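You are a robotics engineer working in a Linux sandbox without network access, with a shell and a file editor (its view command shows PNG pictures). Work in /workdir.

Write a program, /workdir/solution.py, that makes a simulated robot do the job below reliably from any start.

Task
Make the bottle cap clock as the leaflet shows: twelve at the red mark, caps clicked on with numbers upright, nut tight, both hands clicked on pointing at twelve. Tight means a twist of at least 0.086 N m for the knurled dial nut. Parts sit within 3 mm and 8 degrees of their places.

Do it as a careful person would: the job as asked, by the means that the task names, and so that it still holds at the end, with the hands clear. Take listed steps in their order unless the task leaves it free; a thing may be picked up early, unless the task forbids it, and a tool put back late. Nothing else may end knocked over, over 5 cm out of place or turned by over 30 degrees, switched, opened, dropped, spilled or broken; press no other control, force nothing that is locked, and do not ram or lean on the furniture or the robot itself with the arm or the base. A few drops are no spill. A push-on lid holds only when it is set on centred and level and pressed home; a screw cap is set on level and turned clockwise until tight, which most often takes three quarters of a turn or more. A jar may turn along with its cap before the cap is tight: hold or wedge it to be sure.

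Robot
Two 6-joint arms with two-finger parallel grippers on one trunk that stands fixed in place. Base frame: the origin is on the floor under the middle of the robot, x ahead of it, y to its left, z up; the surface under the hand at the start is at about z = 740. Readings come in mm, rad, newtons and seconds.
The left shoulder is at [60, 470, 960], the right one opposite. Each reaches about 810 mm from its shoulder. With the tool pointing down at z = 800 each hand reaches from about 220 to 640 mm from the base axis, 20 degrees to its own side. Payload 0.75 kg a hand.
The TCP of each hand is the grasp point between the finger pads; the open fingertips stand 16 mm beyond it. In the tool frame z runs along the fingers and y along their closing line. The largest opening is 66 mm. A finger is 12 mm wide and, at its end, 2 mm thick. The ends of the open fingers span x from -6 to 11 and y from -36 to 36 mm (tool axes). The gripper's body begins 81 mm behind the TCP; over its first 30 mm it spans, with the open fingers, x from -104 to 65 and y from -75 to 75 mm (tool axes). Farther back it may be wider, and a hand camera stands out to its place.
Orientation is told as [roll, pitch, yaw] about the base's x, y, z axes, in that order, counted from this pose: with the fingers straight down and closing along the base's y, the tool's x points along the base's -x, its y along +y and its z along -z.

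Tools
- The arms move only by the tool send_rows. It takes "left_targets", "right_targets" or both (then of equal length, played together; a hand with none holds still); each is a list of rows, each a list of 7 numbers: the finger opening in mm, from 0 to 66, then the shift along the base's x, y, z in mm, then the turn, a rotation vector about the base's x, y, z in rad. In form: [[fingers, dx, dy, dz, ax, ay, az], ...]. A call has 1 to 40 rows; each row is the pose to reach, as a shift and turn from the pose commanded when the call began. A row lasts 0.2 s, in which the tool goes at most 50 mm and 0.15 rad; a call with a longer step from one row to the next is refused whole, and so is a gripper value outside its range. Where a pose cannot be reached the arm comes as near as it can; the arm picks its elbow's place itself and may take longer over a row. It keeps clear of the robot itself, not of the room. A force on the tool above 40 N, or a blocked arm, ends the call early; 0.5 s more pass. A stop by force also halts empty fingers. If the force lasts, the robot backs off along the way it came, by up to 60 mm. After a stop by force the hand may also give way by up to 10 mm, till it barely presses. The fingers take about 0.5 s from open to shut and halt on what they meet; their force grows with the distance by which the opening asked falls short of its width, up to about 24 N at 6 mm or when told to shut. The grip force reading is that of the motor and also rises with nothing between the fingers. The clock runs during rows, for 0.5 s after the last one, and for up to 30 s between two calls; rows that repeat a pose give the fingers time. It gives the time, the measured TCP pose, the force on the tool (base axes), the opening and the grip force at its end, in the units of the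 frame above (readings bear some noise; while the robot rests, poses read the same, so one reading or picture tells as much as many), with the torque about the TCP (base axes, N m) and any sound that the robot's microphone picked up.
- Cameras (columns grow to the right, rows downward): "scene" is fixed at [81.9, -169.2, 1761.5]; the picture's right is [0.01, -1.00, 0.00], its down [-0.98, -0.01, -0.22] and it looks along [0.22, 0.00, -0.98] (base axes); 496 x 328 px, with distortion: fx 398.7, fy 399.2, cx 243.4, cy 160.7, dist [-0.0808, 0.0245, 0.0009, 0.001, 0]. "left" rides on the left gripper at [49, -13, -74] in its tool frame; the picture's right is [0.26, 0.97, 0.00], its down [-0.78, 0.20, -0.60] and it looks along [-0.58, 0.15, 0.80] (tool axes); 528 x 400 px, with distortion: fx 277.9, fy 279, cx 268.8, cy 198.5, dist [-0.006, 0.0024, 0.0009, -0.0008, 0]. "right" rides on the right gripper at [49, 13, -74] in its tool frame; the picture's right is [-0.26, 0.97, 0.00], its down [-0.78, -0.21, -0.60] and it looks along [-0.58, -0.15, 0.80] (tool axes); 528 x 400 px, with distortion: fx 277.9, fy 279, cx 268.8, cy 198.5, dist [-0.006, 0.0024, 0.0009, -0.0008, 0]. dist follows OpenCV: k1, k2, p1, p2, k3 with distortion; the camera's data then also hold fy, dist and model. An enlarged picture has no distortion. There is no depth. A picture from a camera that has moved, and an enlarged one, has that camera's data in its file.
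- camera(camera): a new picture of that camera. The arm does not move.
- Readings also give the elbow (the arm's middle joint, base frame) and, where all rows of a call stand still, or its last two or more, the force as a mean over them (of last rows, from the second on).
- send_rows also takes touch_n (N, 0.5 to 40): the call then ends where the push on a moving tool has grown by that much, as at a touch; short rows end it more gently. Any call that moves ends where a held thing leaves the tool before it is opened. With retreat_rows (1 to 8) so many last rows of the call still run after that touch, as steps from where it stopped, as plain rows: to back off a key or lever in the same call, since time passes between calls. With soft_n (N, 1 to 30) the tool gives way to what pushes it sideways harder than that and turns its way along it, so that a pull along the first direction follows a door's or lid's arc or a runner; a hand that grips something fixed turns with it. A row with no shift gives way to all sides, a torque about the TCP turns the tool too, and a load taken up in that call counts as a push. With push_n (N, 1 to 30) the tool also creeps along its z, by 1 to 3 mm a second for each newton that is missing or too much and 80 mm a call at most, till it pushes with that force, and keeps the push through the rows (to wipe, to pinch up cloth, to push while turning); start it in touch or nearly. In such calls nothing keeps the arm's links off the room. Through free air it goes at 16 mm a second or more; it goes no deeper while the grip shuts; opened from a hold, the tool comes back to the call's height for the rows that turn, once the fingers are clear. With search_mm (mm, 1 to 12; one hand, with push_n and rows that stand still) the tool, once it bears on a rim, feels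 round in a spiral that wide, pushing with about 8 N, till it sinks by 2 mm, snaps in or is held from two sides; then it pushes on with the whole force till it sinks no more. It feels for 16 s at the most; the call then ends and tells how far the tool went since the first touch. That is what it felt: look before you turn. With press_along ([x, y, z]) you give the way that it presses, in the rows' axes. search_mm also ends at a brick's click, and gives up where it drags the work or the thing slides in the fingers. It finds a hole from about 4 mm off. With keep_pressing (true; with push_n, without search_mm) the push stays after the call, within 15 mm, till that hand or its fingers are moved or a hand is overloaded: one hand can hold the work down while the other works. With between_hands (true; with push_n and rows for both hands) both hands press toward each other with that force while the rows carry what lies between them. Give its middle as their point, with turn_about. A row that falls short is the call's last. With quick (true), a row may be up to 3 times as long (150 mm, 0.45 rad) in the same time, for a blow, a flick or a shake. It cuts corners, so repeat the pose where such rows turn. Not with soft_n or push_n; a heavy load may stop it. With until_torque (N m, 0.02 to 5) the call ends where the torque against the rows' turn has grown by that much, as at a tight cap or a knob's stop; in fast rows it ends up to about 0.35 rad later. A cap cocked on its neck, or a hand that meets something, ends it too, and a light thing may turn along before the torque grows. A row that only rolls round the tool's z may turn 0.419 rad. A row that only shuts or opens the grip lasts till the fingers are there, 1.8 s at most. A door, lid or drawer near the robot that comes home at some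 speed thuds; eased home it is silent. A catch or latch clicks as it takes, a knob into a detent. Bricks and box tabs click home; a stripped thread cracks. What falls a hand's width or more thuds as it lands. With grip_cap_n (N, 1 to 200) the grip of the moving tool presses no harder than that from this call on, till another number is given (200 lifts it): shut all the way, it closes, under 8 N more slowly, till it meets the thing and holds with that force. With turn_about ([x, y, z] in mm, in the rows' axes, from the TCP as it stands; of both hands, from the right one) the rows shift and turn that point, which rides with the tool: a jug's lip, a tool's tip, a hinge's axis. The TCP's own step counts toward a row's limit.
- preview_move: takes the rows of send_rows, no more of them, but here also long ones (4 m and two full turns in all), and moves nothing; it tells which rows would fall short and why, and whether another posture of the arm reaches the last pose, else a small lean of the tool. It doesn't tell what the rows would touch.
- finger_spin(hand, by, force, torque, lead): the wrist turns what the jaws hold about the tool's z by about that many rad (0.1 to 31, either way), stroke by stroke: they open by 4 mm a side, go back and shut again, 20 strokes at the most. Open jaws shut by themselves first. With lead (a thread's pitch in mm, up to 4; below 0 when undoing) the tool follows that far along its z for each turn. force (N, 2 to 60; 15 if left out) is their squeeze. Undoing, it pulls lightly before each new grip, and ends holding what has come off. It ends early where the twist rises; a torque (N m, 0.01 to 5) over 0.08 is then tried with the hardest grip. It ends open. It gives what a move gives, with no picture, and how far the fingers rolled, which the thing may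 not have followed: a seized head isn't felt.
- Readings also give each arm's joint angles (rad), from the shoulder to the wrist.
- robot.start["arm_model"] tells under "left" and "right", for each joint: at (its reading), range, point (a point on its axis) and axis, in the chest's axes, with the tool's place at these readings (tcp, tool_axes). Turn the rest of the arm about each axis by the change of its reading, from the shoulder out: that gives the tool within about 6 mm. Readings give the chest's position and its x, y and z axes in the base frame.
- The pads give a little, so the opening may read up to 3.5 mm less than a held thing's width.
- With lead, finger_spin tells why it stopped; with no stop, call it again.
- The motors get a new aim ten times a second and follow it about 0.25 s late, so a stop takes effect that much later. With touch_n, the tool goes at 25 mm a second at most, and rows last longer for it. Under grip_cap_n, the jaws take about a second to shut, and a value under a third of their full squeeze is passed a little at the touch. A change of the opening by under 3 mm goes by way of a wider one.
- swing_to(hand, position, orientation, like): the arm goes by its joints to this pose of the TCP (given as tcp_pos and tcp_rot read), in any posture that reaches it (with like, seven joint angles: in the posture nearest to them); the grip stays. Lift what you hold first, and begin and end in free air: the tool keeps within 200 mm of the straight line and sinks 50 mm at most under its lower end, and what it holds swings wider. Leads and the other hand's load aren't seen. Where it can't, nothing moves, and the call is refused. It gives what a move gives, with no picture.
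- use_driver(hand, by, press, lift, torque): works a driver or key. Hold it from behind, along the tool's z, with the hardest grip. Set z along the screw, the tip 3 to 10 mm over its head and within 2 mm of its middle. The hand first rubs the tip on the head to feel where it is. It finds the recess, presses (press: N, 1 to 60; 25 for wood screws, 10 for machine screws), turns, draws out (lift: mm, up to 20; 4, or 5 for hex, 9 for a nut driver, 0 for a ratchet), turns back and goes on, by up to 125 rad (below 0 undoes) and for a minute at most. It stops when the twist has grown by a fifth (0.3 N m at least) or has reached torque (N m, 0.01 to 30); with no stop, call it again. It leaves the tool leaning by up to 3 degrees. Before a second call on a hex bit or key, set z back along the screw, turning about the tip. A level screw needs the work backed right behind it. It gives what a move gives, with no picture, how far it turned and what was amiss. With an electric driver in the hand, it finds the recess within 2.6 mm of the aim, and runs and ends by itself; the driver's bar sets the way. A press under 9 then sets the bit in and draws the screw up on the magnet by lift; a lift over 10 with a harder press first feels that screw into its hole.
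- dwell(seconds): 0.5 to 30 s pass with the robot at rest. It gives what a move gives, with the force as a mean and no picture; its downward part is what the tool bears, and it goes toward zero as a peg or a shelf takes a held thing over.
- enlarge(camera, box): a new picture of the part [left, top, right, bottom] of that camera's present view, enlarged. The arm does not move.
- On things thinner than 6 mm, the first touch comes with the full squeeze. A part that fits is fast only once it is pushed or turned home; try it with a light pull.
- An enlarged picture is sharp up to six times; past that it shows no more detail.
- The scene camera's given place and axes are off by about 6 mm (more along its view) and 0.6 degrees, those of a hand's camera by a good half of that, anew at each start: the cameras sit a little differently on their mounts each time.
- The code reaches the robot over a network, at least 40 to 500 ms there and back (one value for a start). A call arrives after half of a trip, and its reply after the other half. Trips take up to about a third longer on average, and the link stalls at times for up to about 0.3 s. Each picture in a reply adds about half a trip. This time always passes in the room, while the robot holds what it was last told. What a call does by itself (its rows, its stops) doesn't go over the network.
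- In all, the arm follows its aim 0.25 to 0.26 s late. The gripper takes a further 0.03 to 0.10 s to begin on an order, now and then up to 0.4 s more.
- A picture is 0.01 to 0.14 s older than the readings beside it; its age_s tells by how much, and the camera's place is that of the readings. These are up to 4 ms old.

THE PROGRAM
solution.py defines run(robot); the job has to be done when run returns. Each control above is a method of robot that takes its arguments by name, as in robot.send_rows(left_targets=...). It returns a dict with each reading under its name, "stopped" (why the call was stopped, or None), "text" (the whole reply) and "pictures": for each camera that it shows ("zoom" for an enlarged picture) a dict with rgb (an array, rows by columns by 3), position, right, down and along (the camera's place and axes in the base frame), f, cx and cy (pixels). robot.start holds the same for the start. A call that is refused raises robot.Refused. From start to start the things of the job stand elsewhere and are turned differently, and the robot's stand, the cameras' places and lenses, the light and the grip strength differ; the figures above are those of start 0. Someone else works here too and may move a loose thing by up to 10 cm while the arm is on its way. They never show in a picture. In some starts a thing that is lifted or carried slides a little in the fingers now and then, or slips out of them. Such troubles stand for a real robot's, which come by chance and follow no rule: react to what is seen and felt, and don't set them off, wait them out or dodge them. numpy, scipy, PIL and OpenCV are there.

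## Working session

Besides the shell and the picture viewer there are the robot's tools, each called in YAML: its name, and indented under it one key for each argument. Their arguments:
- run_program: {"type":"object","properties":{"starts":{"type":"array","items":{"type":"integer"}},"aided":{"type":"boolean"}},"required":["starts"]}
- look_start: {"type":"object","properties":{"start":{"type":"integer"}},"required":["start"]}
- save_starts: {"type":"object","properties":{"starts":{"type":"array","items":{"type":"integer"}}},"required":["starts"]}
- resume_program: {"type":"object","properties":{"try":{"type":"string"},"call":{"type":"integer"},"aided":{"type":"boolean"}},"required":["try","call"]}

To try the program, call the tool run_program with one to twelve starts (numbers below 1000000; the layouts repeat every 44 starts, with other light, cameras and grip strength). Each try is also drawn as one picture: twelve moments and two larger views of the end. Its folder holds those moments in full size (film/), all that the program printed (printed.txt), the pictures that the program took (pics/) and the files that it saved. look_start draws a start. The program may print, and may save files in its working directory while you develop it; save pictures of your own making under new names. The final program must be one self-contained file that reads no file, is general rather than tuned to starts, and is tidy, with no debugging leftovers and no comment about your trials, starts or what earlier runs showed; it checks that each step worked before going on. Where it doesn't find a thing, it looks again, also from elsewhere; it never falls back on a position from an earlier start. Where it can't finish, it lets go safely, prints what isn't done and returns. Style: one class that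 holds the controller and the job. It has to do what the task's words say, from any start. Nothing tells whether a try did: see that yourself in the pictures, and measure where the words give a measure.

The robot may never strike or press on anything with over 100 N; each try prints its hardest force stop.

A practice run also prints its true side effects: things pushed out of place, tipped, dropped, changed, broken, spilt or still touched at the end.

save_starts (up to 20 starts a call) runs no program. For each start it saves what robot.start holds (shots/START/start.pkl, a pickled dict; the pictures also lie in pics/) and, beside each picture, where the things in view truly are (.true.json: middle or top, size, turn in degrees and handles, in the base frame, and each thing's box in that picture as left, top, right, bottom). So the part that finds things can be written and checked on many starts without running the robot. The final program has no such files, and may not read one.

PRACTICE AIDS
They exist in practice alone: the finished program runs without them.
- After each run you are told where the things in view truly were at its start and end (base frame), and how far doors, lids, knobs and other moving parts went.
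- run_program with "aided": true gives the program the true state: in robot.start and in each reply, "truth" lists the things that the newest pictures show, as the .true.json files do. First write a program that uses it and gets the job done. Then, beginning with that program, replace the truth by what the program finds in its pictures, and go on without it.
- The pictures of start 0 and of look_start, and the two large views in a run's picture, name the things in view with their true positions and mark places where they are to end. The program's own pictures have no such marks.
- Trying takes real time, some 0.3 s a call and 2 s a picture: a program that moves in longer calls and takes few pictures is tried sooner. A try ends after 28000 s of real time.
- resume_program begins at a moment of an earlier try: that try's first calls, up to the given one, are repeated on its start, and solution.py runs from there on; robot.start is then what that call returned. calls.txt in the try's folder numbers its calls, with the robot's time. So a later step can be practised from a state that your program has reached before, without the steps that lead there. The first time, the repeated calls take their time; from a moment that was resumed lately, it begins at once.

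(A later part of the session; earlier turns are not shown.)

View /workdir/v/a.png

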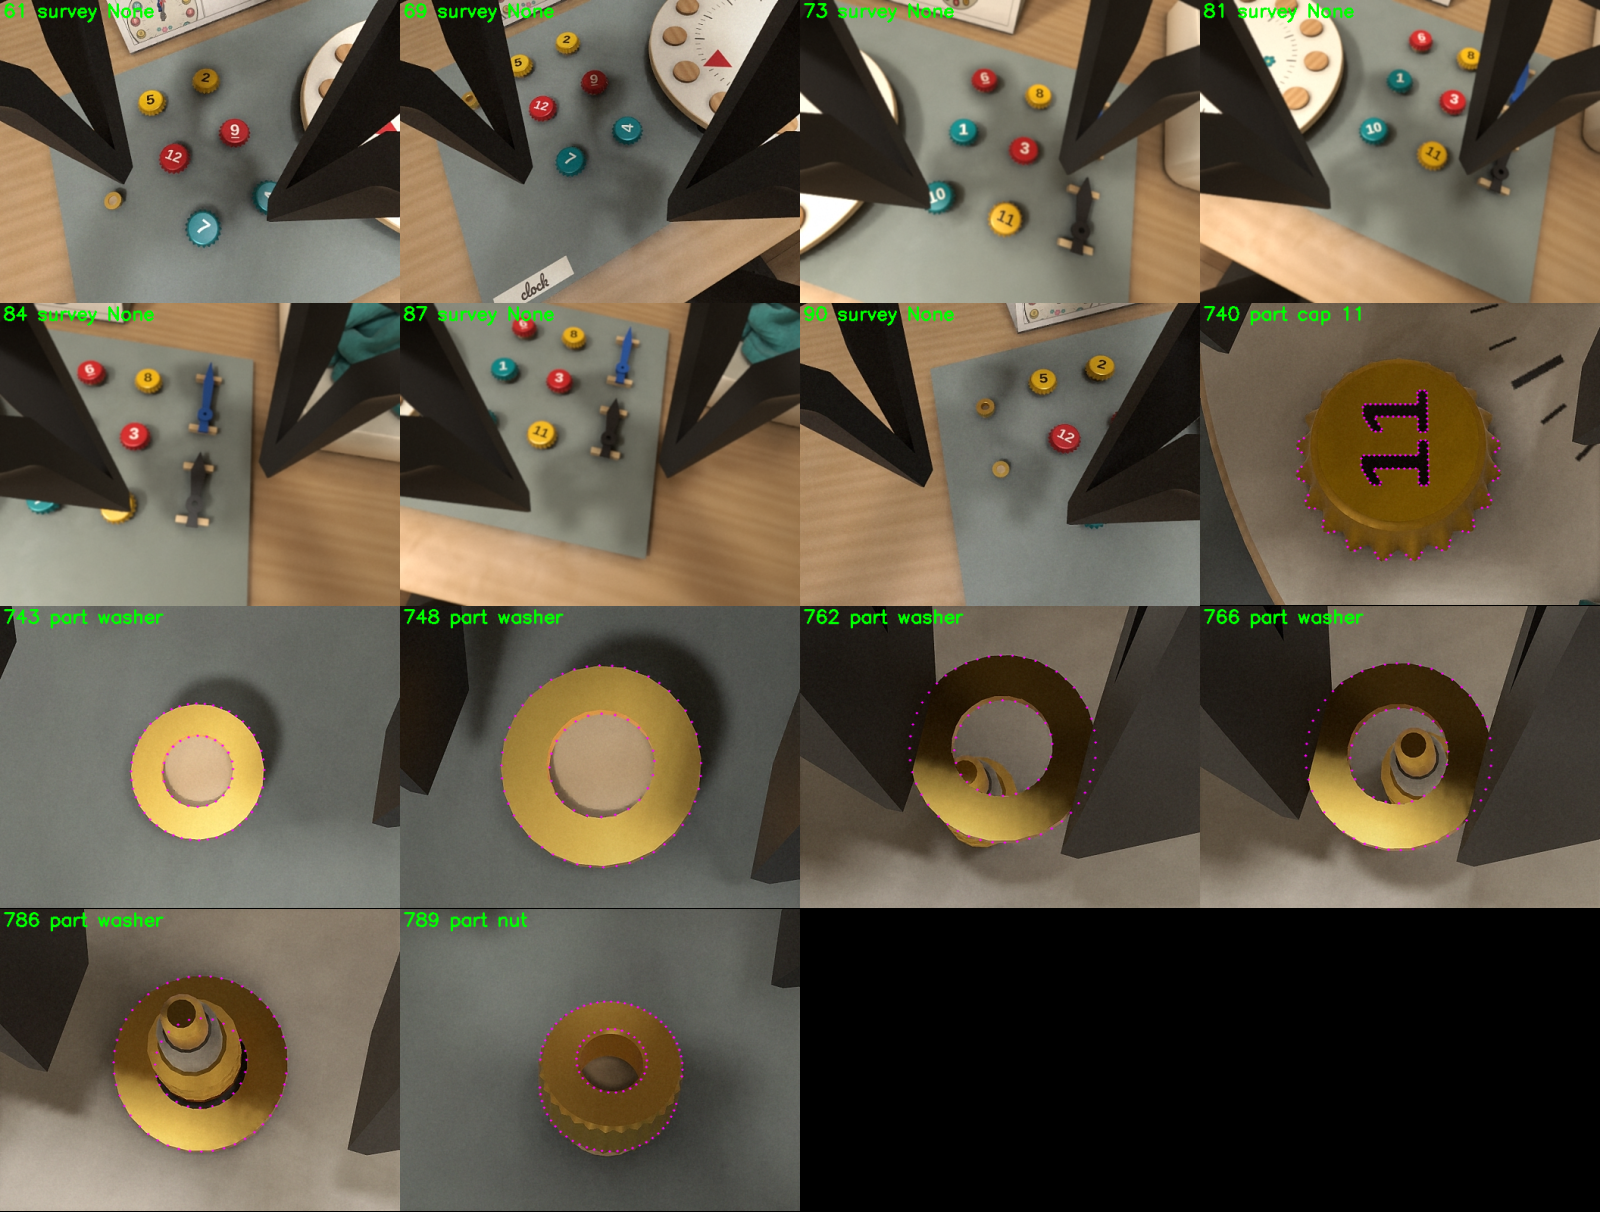

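```bash
cd /workdir && wc -l src/*.py dev/*.py && cat src/00*.py src/10_geom.py src/20_vision.py
```

```text
   152 src/10_geom.py
   295 src/20_vision.py
   161 src/30_parts.py
    53 src/40_fingers.py
   327 src/50_ctl.py
   434 src/60_job.py
   153 src/70_steps.py
    26 dev/a1.py
    22 dev/a2.py
    25 dev/a3.py
    34 dev/a4.py
    15 dev/a5.py
    16 dev/a6.py
    21 dev/a7.py
    31 dev/a8.py
     7 dev/b1.py
    14 dev/b10.py
    49 dev/b11.py
    22 dev/b2.py
    12 dev/b3.py
    37 dev/b4.py
    26 dev/b5.py
    28 dev/b6.py
    22 dev/b7.py
    16 dev/b8.py
    13 dev/b9.py
    58 dev/base.py
    49 dev/ctl.py
    46 dev/dbg.py
    30 dev/e1.py
    35 dev/e2.py
    23 dev/e3.py
    62 dev/e4.py
    55 dev/e5.py
    43 dev/e6.py
    23 dev/e7.py
    27 dev/e8.py
    16 dev/e9.py
     1 dev/full.py
    48 dev/g1.py
    11 dev/g1s.py
    18 dev/geo.py
    15 dev/grips.py
    17 dev/show.py
    19 dev/t1.py
    28 dev/t2.py
    17 dev/t3.py
    12 dev/t4.py
     9 dev/t5.py
   112 dev/vis.py
  2785 total
"""Assembles the bottle cap clock with two soft arms, guided by the hand cameras.

Lengths are in mm and angles in rad. A pose is a 4x4 matrix. The x axis of the
dial points at twelve, that of a cap to the top of its number and that of a
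clock hand to its point; a part's origin is the middle of its top face.
"""
from types import SimpleNamespace

import cv2
import numpy as np
from scipy import ndimage
from scipy.spatial.transform import Rotation

cv2.setNumThreads(1)

UP = np.array([0.0, 0.0, 1.0])
TOOL_DOWN = np.diag([-1.0, 1.0, -1.0])


# ---------------------------------------------------------------- geometry

def turn(vector):
    return cv2.Rodrigues(np.array(vector, float))[0]


def turn_vector(rotation):
    return Rotation.from_matrix(rotation).as_rotvec()


def about_z(angle):
    c, s = np.cos(angle), np.sin(angle)
    return np.array([[c, -s, 0], [s, c, 0], [0, 0, 1]])


def about_y(angle):
    c, s = np.cos(angle), np.sin(angle)
    return np.array([[c, 0, s], [0, 1, 0], [-s, 0, c]])


def pose(position=(0, 0, 0), rotation=np.eye(3)):
    matrix = np.eye(4)
    matrix[:3, :3], matrix[:3, 3] = rotation, position
    return matrix


def nudge(six):
    """The pose made of a shift and a rotation vector."""
    return pose(six[:3], turn(six[3:6]))


def invert(matrix):
    return pose(-matrix[:3, :3].T @ matrix[:3, 3], matrix[:3, :3].T)


def apply(matrix, points):
    return np.asarray(points, float) @ matrix[:3, :3].T + matrix[:3, 3]


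def raised(matrix, height):
    return pose(UP * height) @ matrix


def yaw_of(matrix):
    return np.arctan2(matrix[1, 0] - matrix[0, 1], matrix[0, 0] + matrix[1, 1])


def lean_of(matrix):
    return np.arccos(np.clip(matrix[2, 2], -1, 1))


def wrap(angle):
    return (angle + np.pi) % (2 * np.pi) - np.pi


def size(vector):
    return float(np.linalg.norm(vector))


def tool_pose(place, heading, lean, point):
    """The tool pose that has its `point` at `place`, the fingers leaning toward `heading`."""
    rotation = about_z(heading) @ about_y(-lean) @ TOOL_DOWN
    return pose(np.asarray(place, float) - rotation @ point, rotation)


def slopes(function, x, step):
    """A function's value and its derivatives by forward differences."""
    value = function(x)
    steps = np.eye(len(x)) * step
    return value, np.stack([(function(x + s) - value) / s.sum() for s in steps], 1)


# -------------------------------------------------------------- kinematics

TURNING_JOINTS = [0, 1, 3, 4, 5, 6]


def make_arm(name, model, chest):
    """Link lengths and joint senses of one arm, from the robot's own model."""
    at, points, axes, limits = (np.array(model[key])[TURNING_JOINTS]
                                for key in ("at", "point", "axis", "range"))
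    upper, fore, hand = points[2] - points[1], points[4] - points[2], model["tcp"] - points[4]
    signs = np.sign([axes[0, 2], 1, 1, axes[3] @ fore, 1, axes[5] @ hand])
    return SimpleNamespace(
        name=name, side=np.sign(points[1, 1]), shoulder=points[1] + chest, signs=signs,
        upper=size(upper), fore=size(fore), hand=size(hand),
        crook=np.arctan2(upper @ np.cross(axes[1], UP), upper[2]) - at[1],
        limits=np.sort(limits * signs[:, None], axis=1))


def forward(arm, q):
    """The tool's pose, and each joint's axis and a point on it."""
    base = about_z(q[0])
    fore = base @ about_y(q[1] + q[2])
    rolled = fore @ about_z(q[3])
    tool = rolled @ about_y(q[4]) @ about_z(q[5])
    elbow = arm.shoulder + base @ about_y(q[1] + arm.crook)[:, 2] * arm.upper
    wrist = elbow + fore[:, 2] * arm.fore
    axes = np.array([UP, base[:, 1], base[:, 1], fore[:, 2], rolled[:, 1], tool[:, 2]])
    pivots = np.array([arm.shoulder, arm.shoulder, elbow, wrist, wrist, wrist])
    return pose(wrist + tool[:, 2] * arm.hand, tool), axes, pivots


def backward(arm, tool):
    """The joint angles for a tool pose with the elbow up, or None if it is too far."""
    wrist = tool[:3, 3] - tool[:3, 2] * arm.hand - arm.shoulder
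    bend = (wrist @ wrist - arm.upper ** 2 - arm.fore ** 2) / (2 * arm.upper * arm.fore)
    if abs(bend) >= 1:
        return None
    bend = np.arccos(bend)
    base = np.arctan2(wrist[1], wrist[0])
    upper = (np.arctan2(size(wrist[:2]), wrist[2])
             - np.arctan2(arm.fore * np.sin(bend), arm.upper + arm.fore * np.cos(bend)))
    w = (about_z(base) @ about_y(upper + bend)).T @ tool[:3, :3]
    return np.array([base, upper - arm.crook, bend + arm.crook, np.arctan2(w[1, 2], w[0, 2]),
                     np.arccos(np.clip(w[2, 2], -1, 1)), np.arctan2(w[2, 1], -w[2, 0])])


def jacobian(arm, q, point=(0, 0, 0)):
    """How a point of the tool shifts and the tool turns with each joint."""
    tool, axes, pivots = forward(arm, q)
    return np.vstack([np.cross(axes, apply(tool, point) - pivots).T, axes.T])


def weight_on_joints(arm, q):
    """The share of the arm's own weight that each joint bears, on an arbitrary scale."""
    tool, axes, pivots = forward(arm, q)
    ends = np.array([pivots[1], pivots[2], pivots[4], tool[:3, 3]])
    levers = (ends[1:, None] + ends[:-1, None]) / 2 - pivots
    moments = axes[:, 0] * levers[..., 1] - axes[:, 1] * levers[..., 0]
    return (moments * (np.arange(6) < np.array([[2], [4], [6]]))).sum(0) / 500


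# ---------------------------------------------------------------- pictures

COLOURS = {"light": (1 / 3, 1 / 3, 1 / 3), "dark": (-1 / 3, -1 / 3, -1 / 3), "white": (0, 0, 1),
           "wood": (1, 0, -1), "red": (1, -1, 0), "teal": (-1, 1, 0), "yellow": (0, 1, -1),
           "blue": (-1, 0, 1), "not red": (-1, 1, 0)}


def make_view(picture):
    axes = np.array([picture["right"], picture["down"], picture["along"]]).T
    rgb = cv2.GaussianBlur(picture["rgb"].astype(np.float32), (0, 0), 0.7)
    return SimpleNamespace(
        rgb=rgb, logs=np.log(rgb + 10), shape=np.array(rgb.shape[1::-1]), dist=picture.get("dist"),
        focal=np.array([picture["f"], picture.get("fy", picture["f"])]),
        centre=np.array([picture["cx"], picture["cy"]]), hidden=np.zeros(rgb.shape[:2], np.float32),
        pose=pose(picture["position"], Rotation.from_matrix(axes).as_matrix()))


def channel(view, colour):
    """How much of a colour each pixel has; shadows leave the hues nearly unchanged."""
    return view.logs @ np.array(COLOURS[colour], np.float32)


def project(view, points):
    """Pixels of points given in the camera's frame."""
    flat = points[..., :2] / np.maximum(points[..., 2:], 1)
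    if view.dist is not None:
        k, x, y = view.dist, flat[..., 0], flat[..., 1]
        r = np.minimum(x * x + y * y, 2)
        grow = 1 + k[0] * r + k[1] * r * r
        flat = np.stack([x * grow + 2 * k[2] * x * y + k[3] * (r + 2 * x * x),
                         y * grow + 2 * k[3] * x * y + k[2] * (r + 2 * y * y)], -1)
    return flat * view.focal + view.centre


def sample(image, pixels):
    return ndimage.map_coordinates(image, [pixels[..., 1], pixels[..., 0]], order=1, mode="nearest")


def is_seen(view, points, pixels):
    """Which points lie inside the picture and are not hidden by the fingers."""
    inside = ((pixels > 3) & (pixels < view.shape - 4)).all(-1) & (points[..., 2] > 20)
    return inside & (sample(view.hidden, pixels) < 0.5)


def hide(view, points):
    """Marks what lies behind a convex thing, given by points in the camera's frame, as hidden."""
    cv2.fillConvexPoly(view.hidden, cv2.convexHull(np.round(project(view, points)).astype(np.int32)), 1)


def plan_view(view, image, frame, reach, step):
    """An image as it lies on the x-y plane of a frame given in the camera's frame.

    Returns it with x along the rows, the mask of what the picture covers and the grid's ticks.
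    """
    ticks = np.arange(-round(reach / step), round(reach / step) + 1) * step
    x, y = np.meshgrid(ticks, ticks, indexing="ij")
    points = apply(frame, np.stack([x, y, 0 * x], -1))
    pixels = project(view, points).astype(np.float32)
    flat = cv2.remap(image, pixels[..., 0], pixels[..., 1], cv2.INTER_LINEAR,
                     borderMode=cv2.BORDER_REPLICATE)
    return flat, is_seen(view, points, pixels), ticks


# An outline is a list of edges (points, outward normals, colour on the inner side). The colour
# "line" stands for a thin dark stroke, "crease" for a step in brightness that may go either way.

def circle(radius, z, count, middle=(0, 0)):
    angles = np.arange(count) * 2 * np.pi / count
    normals = np.stack([np.cos(angles), np.sin(angles), 0 * angles], 1)
    return normals * radius + [middle[0], middle[1], z], normals


def prism(eye, points, normals, low, high):
    """The silhouette of an upright prism: its foot on the near side, its top on the far one."""
    near = ((eye - points) * normals).sum(1) > 0
    return np.c_[points[:, :2], np.where(near, low, high)], normals


def cylinder(eye, radius, low, high, count, middle=(0, 0)):
    return prism(eye, *circle(radius, 0, count, middle), low, high)


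def only(wanted, points, normals):
    return points[wanted], normals[wanted]


def joined(pieces):
    return [np.vstack(column) for column in zip(*pieces)]


def polygon(corners, z, spacing):
    """Edge points of a counter-clockwise polygon."""
    corners = np.array(corners, float)
    points, normals = [], []
    for a, b in zip(corners, np.roll(corners, -1, 0)):
        count = max(1, round(size(b - a) / spacing))
        for share in (np.arange(count) + 0.5) / count:
            points.append([*(a + (b - a) * share), z])
            normals.append([b[1] - a[1], a[0] - b[0], 0] / np.float64(size(b - a)))
    return np.array(points), np.array(normals)


def find_edges(view, frame, edge, reach):
    """Seeks each point of an edge across its line, up to `reach` pixels from where it is expected.

    Returns the pixels found, the normals in the picture, which points are in view and which
    were found.
    """
    points, normals, colour = edge[:3]
    tangents = edge[3] if len(edge) > 3 else np.cross(normals, UP)
    pixels = project(view, apply(frame, points))
    along = project(view, apply(frame, points + 0.1 * tangents)) - pixels
    along /= np.linalg.norm(along, axis=1, keepdims=True) + 1e-9
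    across = along[:, ::-1] * [1, -1]
    outward = project(view, apply(frame, points + 0.1 * normals)) - pixels
    across *= np.sign((outward * across).sum(1, keepdims=True))
    offsets = np.arange(-reach - 3, reach + 3.01, 0.5)
    grid = (pixels[:, None, None] + offsets[:, None, None] * across[:, None, None]
            + np.array([[-1], [0], [1]]) * along[:, None, None])
    profile = np.stack([sample(view.rgb[..., k], grid).mean(2) for k in range(3)], -1)
    order, gain = (2, 8) if colour == "line" else (1, -2)
    change = (ndimage.gaussian_filter1d(profile, 1.6, axis=1, order=order)
              / (ndimage.gaussian_filter1d(profile, 10, axis=1, mode="nearest") + 10))
    response = gain * change[:, 5:-5] @ COLOURS.get(colour, COLOURS["light"])
    if colour == "crease":
        response = np.abs(response)
    offsets, rows = offsets[5:-5], np.arange(len(points))
    peaks = np.zeros_like(response)
    peaks[:, 1:-1] = response[:, 1:-1] * ((response[:, 1:-1] >= response[:, 2:])
                                          & (response[:, 1:-1] >= response[:, :-2]))
    best = np.clip((peaks * np.exp(-(offsets / reach) ** 2)).argmax(1), 1, len(offsets) - 2)
    before, peak, after = (response[rows, best + k] for k in (-1, 0, 1))
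    shift = np.clip((before - after) / np.minimum(before - 2 * peak + after, -1e-9), -1, 1) / 4
    seen = is_seen(view, apply(frame, points), pixels)
    found = seen & (peaks[rows, best] > 0.025)
    return pixels + (offsets[best] + shift)[:, None] * across, across, seen, found


def fit_outline(view, frame, outline, spread, reaches, pivot=(0, 0, 0), close=0.8):
    """Moves a thing's frame (in the camera's frame) until its outline lies on the picture.

    `outline` is a function of the camera's place in the thing's frame. `spread` tells how far
    the thing may shift and turn about `pivot`, in its own axes. The result holds the frame, the
    share and number of points within `close` pixels of an edge, and the covariance left.
    """
    spread, x = np.asarray(spread, float), np.zeros(6)

    def moved(six):
        return frame @ pose(pivot) @ nudge(six * spread) @ pose(-np.asarray(pivot, float))

    for reach in reaches:
        edges = outline(invert(moved(x))[:3, 3])
        parts = [(edge[0], *find_edges(view, moved(x), edge, reach)) for edge in edges]
        points, pixels, across, seen, found = (np.concatenate(column) for column in zip(*parts))
        points, pixels, across = points[found], pixels[found], across[found]

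        def misfit(six):
            return ((project(view, apply(moved(six), points)) - pixels) * across).sum(1)

        scale = max(0.4 * reach, close)
        for _ in range(3):
            errors, slope = slopes(misfit, x, 1e-4)
            weights = 1 / (1 + (errors / scale) ** 2) ** 2 / scale ** 2
            normal = slope.T @ (slope * weights[:, None]) + np.eye(6)
            x = x - np.linalg.solve(normal, slope.T @ (weights * errors) + x)
    hits = np.zeros(len(seen), bool)
    hits[found] = np.abs(misfit(x)) < close
    groups = np.split(np.arange(len(seen)), np.cumsum([len(edge[0]) for edge in edges])[:-1])
    return SimpleNamespace(
        frame=moved(x), hits=int(hits.sum()), share=hits.sum() / max(seen.sum(), 1),
        counts=[(int(hits[g].sum()), int(seen[g].sum())) for g in groups],
        covariance=np.linalg.inv(normal) * np.outer(spread, spread))


def match_outline(view, frame, outline, reach, step, yaws, count, least=0.15):
    """The frames on a frame's x-y plane at which an outline best meets the picture, best first."""
    eye = invert(frame)[:3, 3]
    half = int(np.linalg.norm(np.vstack([edge[0] for edge in outline(eye)]), axis=1).max() / step) + 8
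    rises, scores = {}, []
    for yaw in yaws:
        score = total = 0
        for points, normals, colour in outline(eye @ about_z(yaw)):
            if colour not in COLOURS:
                continue
            if colour not in rises:
                flat, covered, ticks = plan_view(view, channel(view, colour), frame, reach + half * step, step)
                rise = np.array(np.gradient(cv2.GaussianBlur(flat, (0, 0), 1.2)))
                rises[colour] = rise / (np.hypot(*rise) + 0.06) * covered
            points, normals = points @ about_z(yaw).T, normals @ about_z(yaw).T
            flat = points + (eye - points) * points[:, 2:] / (points[:, 2:] - eye[2])
            cells = tuple(np.clip(np.round(flat[:, :2] / step).astype(int) + half, 0, 2 * half).T)
            for axis in (0, 1):
                stencil = np.zeros((2 * half + 1,) * 2, np.float32)
                np.add.at(stencil, cells, -normals[:, axis])
                score = score + cv2.matchTemplate(rises[colour][axis], stencil, cv2.TM_CCORR)
            total += len(points)
        scores.append(score / total)
    best, ticks = np.max(scores, 0), ticks[half:-half]
    peaks = np.argwhere((best == ndimage.maximum_filter(best, 15)) & (best > least))
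    return [frame @ pose([ticks[i], ticks[j], 0], about_z(yaws[np.argmax([s[i, j] for s in scores])]))
            for i, j in peaks[np.argsort(-best[tuple(peaks.T)])[:count]]]


# ---------------------------------------------------------------- the dial

DIAL_RADIUS, PEG_RING, PEG_RADIUS, PEG_HEIGHT = 120.0, 95.0, 12.5, 2.7
RED_MARK = [(73.6, 0), (50.2, 12.3), (50.2, -12.3)]
FLOWERS = (("red", (-44, 0), 8), ("teal", (-40, 20), 5), ("teal", (-40, -20), 5))


def peg_place(hour):
    return about_z(-hour * np.pi / 6)[:, 0] * PEG_RING


def rim_edge():
    return (*circle(DIAL_RADIUS, 0, 150), "white")


def peg_edge(eye, hours):
    pegs = [cylinder(eye, PEG_RADIUS, 0, PEG_HEIGHT, 20, peg_place(hour)) for hour in hours]
    return (*joined(pegs), "wood")


def tick_edges():
    strokes = [(minute, radius) for minute in range(1, 60)
               for radius in ((69.5, 71.5) if minute % 5 else (64.5, 68, 71.5))]
    turns = np.array([about_z(-minute * np.pi / 30) for minute, _ in strokes])
    radii = np.array([[radius] for _, radius in strokes])
    inner, outward = circle(63, 0, 12)
    ends = np.vstack([inner[1:], outward[1:] * 73]), np.vstack([-outward[1:], outward[1:]])
    return [(turns[:, :, 0] * radii, turns[:, :, 1], "line"), (*ends, "dark")]


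def dial_outline(bare_hours, fine=True):
    """The dial's outline with the pegs that have no cap yet."""
    fixed = [rim_edge(), (*polygon(RED_MARK, 0, 4), "red")] + (tick_edges() if fine else [])
    return lambda eye: fixed + ([peg_edge(eye, bare_hours)] if bare_hours else [])


def dial_middles(view, level):
    """Where the white disc's middle may lie on a level frame, by letting its rim vote."""
    step = 2.0
    white = cv2.GaussianBlur(channel(view, "white"), (0, 0), 1.0)
    flat, covered, ticks = plan_view(view, white, level, 330, step)
    rise = np.stack(np.gradient(cv2.GaussianBlur(flat, (0, 0), 1.0)), -1)
    steep = np.linalg.norm(rise, axis=-1)
    cells = np.argwhere(covered & (steep > 0.04))
    strength = np.minimum(steep[tuple(cells.T)], 0.12)
    towards = rise[tuple(cells.T)] / steep[tuple(cells.T)][:, None]
    sectors = (np.arctan2(towards[:, 1], towards[:, 0]) / np.pi * 12 + 12).astype(int) % 24
    votes = np.zeros((24, *flat.shape), np.float32)
    targets = np.round(cells + towards * DIAL_RADIUS / step).astype(int)
    inside = ((targets >= 0) & (targets < len(ticks))).all(1)
    np.add.at(votes, (sectors[inside], *targets[inside].T), strength[inside])
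    score = sum(np.sqrt(np.maximum(cv2.GaussianBlur(layer, (0, 0), 3.5), 0)) for layer in votes)
    peaks = np.argwhere(score == ndimage.maximum_filter(score, 15))
    return [ticks[peak] for peak in peaks[np.argsort(-score[tuple(peaks.T)])[:3]]]


def dial_yaw(view, frame):
    """The turn about the dial's axis that brings the red mark and the flowers onto their colours."""
    angles = np.arange(180) * np.pi / 90
    score = np.zeros(len(angles))
    for colour, middle, radius in FLOWERS + (("red", (57, 0), 6),):
        image = channel(view, colour)
        face = np.median(sample(image, project(view, apply(frame, circle(25, 0, 30)[0]))))
        points = np.vstack([circle(r, 0, 8, middle)[0] for r in (radius / 2, radius)])
        for k, angle in enumerate(angles):
            turned = apply(frame, points @ about_z(angle).T)
            pixels = project(view, turned)
            excess = np.clip(sample(image, pixels) - face - 0.15, 0, 0.4)
            score[k] += (excess * is_seen(view, turned, pixels)).mean() * radius
    return angles[score.argmax()]


def seek_dial(view, level, bare_hours, spread):
    """Finds the dial anywhere near a level frame at the height of its face. None if not there."""
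    for middle in dial_middles(view, level):
        frame = level @ pose([*middle, 0])
        round_only = np.array(spread) * [1, 1, 1, 1, 1, 0] + [10, 10, 0, 0, 0, 1e-6]
        frame = fit_outline(view, frame, lambda eye: [rim_edge()], round_only, (20, 12, 8, 4)).frame
        frame = frame @ pose(rotation=about_z(dial_yaw(view, frame)))
        free = np.array(spread) + [5, 5, 0, 0, 0, 0.1]
        frame = fit_outline(view, frame, dial_outline(bare_hours, False), free, (12, 8, 6, 4)).frame
        fit = fit_outline(view, frame, dial_outline(bare_hours), free, (3, 2, 2))
        if is_dial(fit, 60) and fit.counts[1][0] >= 6:
            return fit
    return None


def is_dial(fit, least):
    """Whether a fit of the dial's outline is borne out by enough of its rim, ticks and pegs."""
    return fit.hits >= least and fit.share > 0.5

cat: 'src/00*.py': No such file or directory
```

```bash
cd /workdir && cat src/30_parts.py src/40_fingers.py
```

```text
# --------------------------------------------------------------- the parts

# The printed digits 0 to 9 as polygons in twentieths of a mm; holes follow after a slash.
DIGITS = (
    "-112,-3 -109,-24 -103,-38 -95,-50 -78,-64 -46,-77 -16,-81 20,-82 62,-78 87,-70 103,-62 116,-50 124,-38 "
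    "130,-20 132,2 129,23 122,40 111,55 95,66 75,74 48,80 -8,81 -49,75 -71,67 -88,56 -100,44 -106,31 "
    "-111,16 / -73,-6 -71,12 -63,22 -47,29 -18,33 29,34 68,29 87,19 93,2 90,-14 82,-24 63,-31 34,-34 "
    "-15,-34 -48,-29 -63,-23 -69,-15",
    "-108,-87 -74,-86 -74,-33 127,-33 126,12 88,70 51,70 86,14 -74,14 -74,72 -108,72",
    "-107,85 -107,-77 -68,-77 -68,24 -67,30 -58,25 -44,13 4,-45 24,-61 41,-70 61,-74 86,-71 105,-61 120,-43 "
    "129,-13 128,27 116,56 96,73 76,81 63,83 60,38 77,32 87,24 92,12 93,-2 89,-14 82,-22 72,-26 58,-27 "
    "46,-23 29,-11 -19,44 -49,71 -74,85",
    "-108,-9 -104,-34 -95,-53 -83,-67 -64,-78 -36,-82 -13,-75 5,-58 15,-30 26,-54 39,-67 55,-74 77,-75 "
    "102,-68 120,-49 131,-21 132,15 125,43 111,64 90,78 67,84 64,38 83,31 90,22 94,9 93,-10 84,-23 69,-28 "
    "57,-27 47,-24 39,-17 34,-5 32,27 -5,28 -6,-6 -13,-23 -27,-32 -40,-33 -54,-30 -63,-23 -69,-14 -71,8 "
    "-64,26 -54,35 -37,41 -41,89 -75,77 -95,56 -107,27",
    "-106,-66 -57,-66 -56,-97 -22,-97 -23,-66 128,-65 128,-14 -22,84 -57,85 -57,-21 -105,-21 / -22,46 "
    "81,-21 -22,-21",
    "-99,-43 -81,-66 -58,-80 -34,-85 -11,-84 6,-80 19,-74 33,-63 43,-49 49,-32 52,-1 39,31 92,27 96,25 "
    "96,-71 129,-71 129,69 0,76 0,34 14,13 14,-11 7,-24 -3,-32 -16,-37 -35,-37 -55,-31 -64,-22 -69,-11 "
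    "-71,4 -67,21 -58,31 -42,38 -46,84 -64,78 -78,71 -90,59 -99,44 -105,26 -107,-9",
    "-109,-9 -104,-35 -95,-52 -86,-63 -73,-72 -54,-80 -24,-83 -1,-79 16,-71 31,-59 41,-41 45,-20 44,1 38,18 "
    "22,36 46,34 69,29 82,21 90,11 94,0 92,-15 86,-25 72,-33 78,-77 106,-64 122,-48 129,-27 131,1 128,20 "
    "120,38 107,53 93,63 75,72 45,80 -7,82 -48,76 -71,66 -86,55 -96,44 -104,28 -108,11 / -73,-9 -73,5 "
    "-66,18 -52,28 -36,32 -19,33 -4,28 6,17 11,4 10,-11 4,-23 -6,-31 -21,-35 -41,-35 -58,-30 -68,-21",
    "-107,48 -107,9 -106,0 -66,-3 -20,-16 27,-38 89,-77 127,-76 126,83 92,83 87,80 88,-24 86,-32 29,6 "
    "-20,32 -64,45 -94,49",
    "-108,-13 -102,-39 -93,-58 -80,-71 -60,-81 -31,-83 -7,-75 8,-61 18,-37 29,-58 43,-70 63,-77 85,-76 "
    "106,-67 117,-55 125,-41 132,-12 131,21 126,40 117,56 105,68 90,76 69,79 49,75 30,61 18,39 8,61 -6,75 "
    "-26,83 -54,83 -79,73 -96,54 -107,25 / 36,-13 33,-3 35,14 42,24 51,29 63,32 81,31 92,25 99,16 101,3 "
    "99,-13 92,-23 83,-28 69,-30 53,-29 42,-23 / -75,-14 -77,4 -74,16 -69,26 -58,34 -41,37 -21,35 -8,29 "
    "0,17 3,4 1,-15 -7,-27 -16,-33 -30,-36 -54,-34 -67,-27",
    "-108,-1 -104,-22 -96,-39 -83,-54 -69,-63 -50,-72 -23,-79 29,-81 71,-75 94,-66 109,-56 121,-42 129,-25 "
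    "133,8 125,42 111,63 96,73 80,80 52,83 25,79 6,71 -9,59 -18,44 -23,23 -22,3 -15,-18 0,-35 -23,-34 "
    "-45,-28 -59,-20 -68,-8 -70,3 -69,18 -62,28 -47,36 -53,79 -79,69 -97,51 -106,29 / 11,-2 12,12 17,23 "
    "30,32 47,36 65,35 81,30 91,21 97,7 94,-11 85,-22 73,-28 54,-32 37,-31 23,-24 15,-14",
)
UNDERLINE = [(-8.28, -3.76), (-7.07, -3.76), (-7.07, 3.76), (-8.28, 3.76)]
CAP_COLOURS = ("red", "teal", "yellow")
TEETH = 21


def number_edge(hour):
    """The edge of the number that is printed on a cap."""
    text = str(hour)
    scale, shifts = (1, [(0, 0)]) if len(text) == 1 else (0.845, [(0.2, 4), (0.2, -4)])
    shapes = [UNDERLINE] if hour in (6, 9) else []
    for digit, shift in zip(text, shifts):
        for shape in DIGITS[int(digit)].split("/"):
            shapes.append(np.array([corner.split(",") for corner in shape.split()], float) * scale / 20 + shift)
    return (*joined(polygon(shape, 0, 0.8) for shape in shapes), "dark" if hour % 3 == 2 else "light")


def cap_outline(hour):
    """A cap's number, the shoulder on its far side and the teeth on its near side."""
    phases = (np.arange(TEETH)[:, None] + [-0.25, -0.125, 0.125, 0.25]).ravel() * 2 * np.pi
    outward = np.array([about_z(phase / TEETH - np.pi / 2)[:, 0] for phase in phases])
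    radii = 15.2 + 0.92 * np.cos(phases)[:, None]
    teeth = outward * radii - 6 * UP
    flanks = outward + np.cross(UP, outward) * 0.92 * TEETH * np.sin(phases)[:, None] / radii
    flanks /= np.linalg.norm(flanks, axis=1, keepdims=True)
    shoulder, number, colour = circle(13.38, -0.7, 60), number_edge(hour), CAP_COLOURS[hour % 3]
    return lambda eye: [number, (*only(shoulder[1] @ eye < -0.4 * eye[2], *shoulder), colour),
                        (*only(outward @ eye > -0.1 * eye[2], teeth, flanks), colour)]


def washer_outline(eye):
    points, normals = circle(4.3, 0, 24)
    return [(*cylinder(eye, 8, -1.5, 0, 48), "yellow"), (*prism(eye, points, -normals, -1.5, 0), "yellow")]


def nut_outline(eye):
    return [(*cylinder(eye, 9.9, -5.6, -0.4, 60), "yellow"), (*circle(4.9, 0, 30), "crease")]


def hand_outline(colour, hole, tail, waist, point):
    """A clock hand: a round hub with a hole, and a blade given by three corners of one side."""
    side = [(-20, tail), (-7, 4), (7, 4), waist, (point, 0.5)]
    points, normals = polygon([(x, -y) for x, y in side] + side[::-1], 0, 1.5)
    blade = only(np.abs(points[:, 0]) > 10, points, normals)
    points, normals = circle(8, 0, 48)
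    hub = only(np.abs(points[:, 1]) > 5.5, points, normals)
    return lambda eye: [(*prism(eye, *blade, -5.5, -2), colour), (*prism(eye, *hub, -5.5, 0), colour),
                        (*circle(hole, 0, 20), "crease")]


def new_part(name, kind, radius, height, depth, seat, heights, colour=None, outline=None, hour=None):
    """`depth` is how far down the fingertips take it and `seat` its place in the dial's frame.

    `heights` over the seat tell where it first meets its peg or the shaft, where it is surely on,
    and how far it is lowered before it is pressed or let go. `pose` is where it lies, if known.
    """
    return SimpleNamespace(name=name, kind=kind, radius=radius, height=height, depth=depth, seat=pose(seat),
                           heights=heights, colour=colour, outline=outline, hour=hour, pose=None, done=False)


def make_parts():
    """The parts in the leaflet's order."""
    caps = [new_part(f"cap {hour}", "cap", 15.7, 6, 5.6, peg_place(hour) + 5.7 * UP, (3, 4.5, 1.2),
                     CAP_COLOURS[hour % 3], cap_outline(hour), hour) for hour in [12, *range(1, 12)]]
    return caps + [
        new_part("washer", "washer", 8, 1.5, 4, 1.5 * UP, (21.5, 8, 5), "yellow", washer_outline),
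        new_part("nut", "nut", 10, 6, 5.6, 7.5 * UP, (20, 11, 7), "yellow", nut_outline),
        new_part("hour hand", "hand", 8, 5.5, 4.8, 15 * UP, (12, 4.5, 2), "dark",
                 hand_outline("dark", 2.8, 5.2, (32, 7.3), 51.8)),
        new_part("minute hand", "hand", 8, 5.5, 4.8, 21 * UP, (6, 4.5, 2), "blue",
                 hand_outline("blue", 1.9, 5.4, (46, 5.7), 73.8))]


def is_round(part):
    return part.kind in ("washer", "nut")


def is_near_seat(part, error):
    """Whether a part with this pose relative to its seat only needs to be pressed or screwed home."""
    return (error is not None and size(error[:2, 3]) < 3 and error[2, 3] < (3 if part.kind == "washer" else 11)
            and (is_round(part) or abs(yaw_of(error)) < 0.11))


def is_seated(part, error):
    return is_near_seat(part, error) and size(error[:2, 3]) < 2.2 and error[2, 3] < 1.6 and lean_of(error) < 0.09


def hull_of(part):
    """Points that enclose a part, in its own frame."""
    rims = [circle(part.radius, z, 12)[0] for z in (0, -part.height)]
    return np.vstack(rims + ([part.outline(100 * UP)[0][0][::3]] if part.kind == "hand" else []))


def fit_part(view, part, frame, spread):
    """Fits a part's outline from a frame that may be off by a shift, a rise and a tilt. None if it fails."""
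    scale = view.focal[0] / frame[2, 3]
    shift, rise, tilt = spread
    reaches = [max(2.0, round(scale * width)) for width in (1.6, 1.2, 0.8, 0.4, 0.25, 0.2)]
    close = max(0.7, scale * (0.3 if part.kind == "nut" else 0.15))
    fit = fit_outline(view, frame, part.outline, [shift, shift, rise, tilt, tilt, 1e-6 if is_round(part) else 0.05],
                      reaches, close=close)
    whole = [len(edge[0]) for edge in part.outline(invert(fit.frame)[:3, 3])]
    hits, seen = fit.counts[0]
    if part.hour:
        good = hits > 0.85 * seen and seen > 0.8 * whole[0]
    else:
        good = hits > 0.65 * seen and fit.hits > 0.4 * sum(whole)
    return fit if good and fit.share > 0.55 else None


def spot_part(view, part, frame, reach, count, least=0.15):
    """Frames within `reach` of a frame's origin at which something has a part's colour and size."""
    if part.kind == "hand":
        return match_outline(view, frame, part.outline, reach, 2.0, np.arange(90) * np.pi / 45, count, least)
    disc = [(*circle(part.radius - 0.5, -part.height / 2, 40), part.colour)]
    return match_outline(view, frame, lambda eye: disc, reach, 1.2, [0], count, least)


def seek_part(view, part, frame, reach, turned, spread):
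    """Finds a part within `reach` of a frame and turned by no more than so much. None if not there."""
    step = 0.035 if part.kind == "hand" else 0.1
    yaws = [0] if is_round(part) else np.arange(-round(turned / step), round(turned / step) + 1) * step
    starts = match_outline(view, frame, part.outline, reach, 1.0 if part.kind == "hand" else 0.5, yaws, 2)
    return max(filter(None, (fit_part(view, part, start, spread) for start in starts)),
               key=lambda fit: fit.share, default=None)
# ------------------------------------------------------------- the fingers

TIP_Z = 13.05                    # the fingertips' end, in the tool's frame
TIP_NEAR, TIP_FAR = 8.9, -1.0    # its corners toward the camera and away from it
TOUCH_Z = 14.5                   # where their pads end
TIP = np.array([(TIP_NEAR + TIP_FAR) / 2, 0, TIP_Z])


def finger_edge(opening):
    """The fingertips' silhouette as the hand's own camera sees it, in the tool's frame."""
    points, normals, tangents = [], [], []
    for side in (-1, 1):
        y = side * (opening / 2 - 0.17)
        near, far = np.array([TIP_NEAR, y, TIP_Z]), np.array([TIP_FAR, y, TIP_Z])
        back = near + [0, side * 1.43, 0]
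        for start, run, normal in ((near, far - near, [0, -side, 0]),
                                   (far, np.array([-5.2, side * 1.46, -14]), [0, -side, 0]),
                                   (back, np.array([1.6, side * 10.4, -14]), [1, 0, 1])):
            for share in np.linspace(0.1, 0.9, 10):
                points.append(start + run * share)
                normals.append(normal)
                tangents.append(run / size(run))
    return np.array(points), np.array(normals, float), "dark", np.array(tangents)


def hide_fingers(view, mount, opening):
    """Marks the part of a hand camera's picture that its own gripper covers."""
    for side in (-1, 1):
        corners = [(x, side * (opening / 2 + y), TIP_Z - back)
                   for back, xs, ys in ((-0.7, (-1.8, 9.7), (-0.8, 2.2)), (55, (-20, 17), (2, 43)),
                                        (80, (-60, -20), (4, 100)))
                   for x in xs for y in ys]
        hide(view, apply(invert(mount), corners))


def gripper_points(opening, mount):
    """Points all over the fingers, and round the camera and the gripper's body, in the tool's frame."""
    fingers = [(x, side * (opening / 2 + y), TOUCH_Z - back)
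               for side in (-1, 1) for back in (0, 4, 8, 13, 19, 27, 36, 48)
               for x in np.linspace(TIP_FAR - 0.37 * back, TIP_NEAR + 0.12 * back, 4)
               for y in np.linspace(0, 2 + 0.74 * back, 3)]
    across = np.linspace(-25, 25, 9)
    camera = apply(mount, [(x, y, z) for x in across for y in across if 25 in (abs(x), abs(y)) for z in (3, -25)])
    body = [(x, y, -81) for x in (-104, 65) for y in np.linspace(-75, 75, 21)]
    return np.vstack([fingers, camera, body])


def grip_for(depth, heading, lean):
    """The tool's pose in a part's frame, with the fingertips' lowest corner so deep under its top."""
    touch = np.array([TIP[0] + 3.5 * np.clip(lean / 0.3, -1, 1), 0, TOUCH_Z])
    return tool_pose(-UP * (depth - 1.5 * abs(np.sin(lean))), heading, lean, touch)
```

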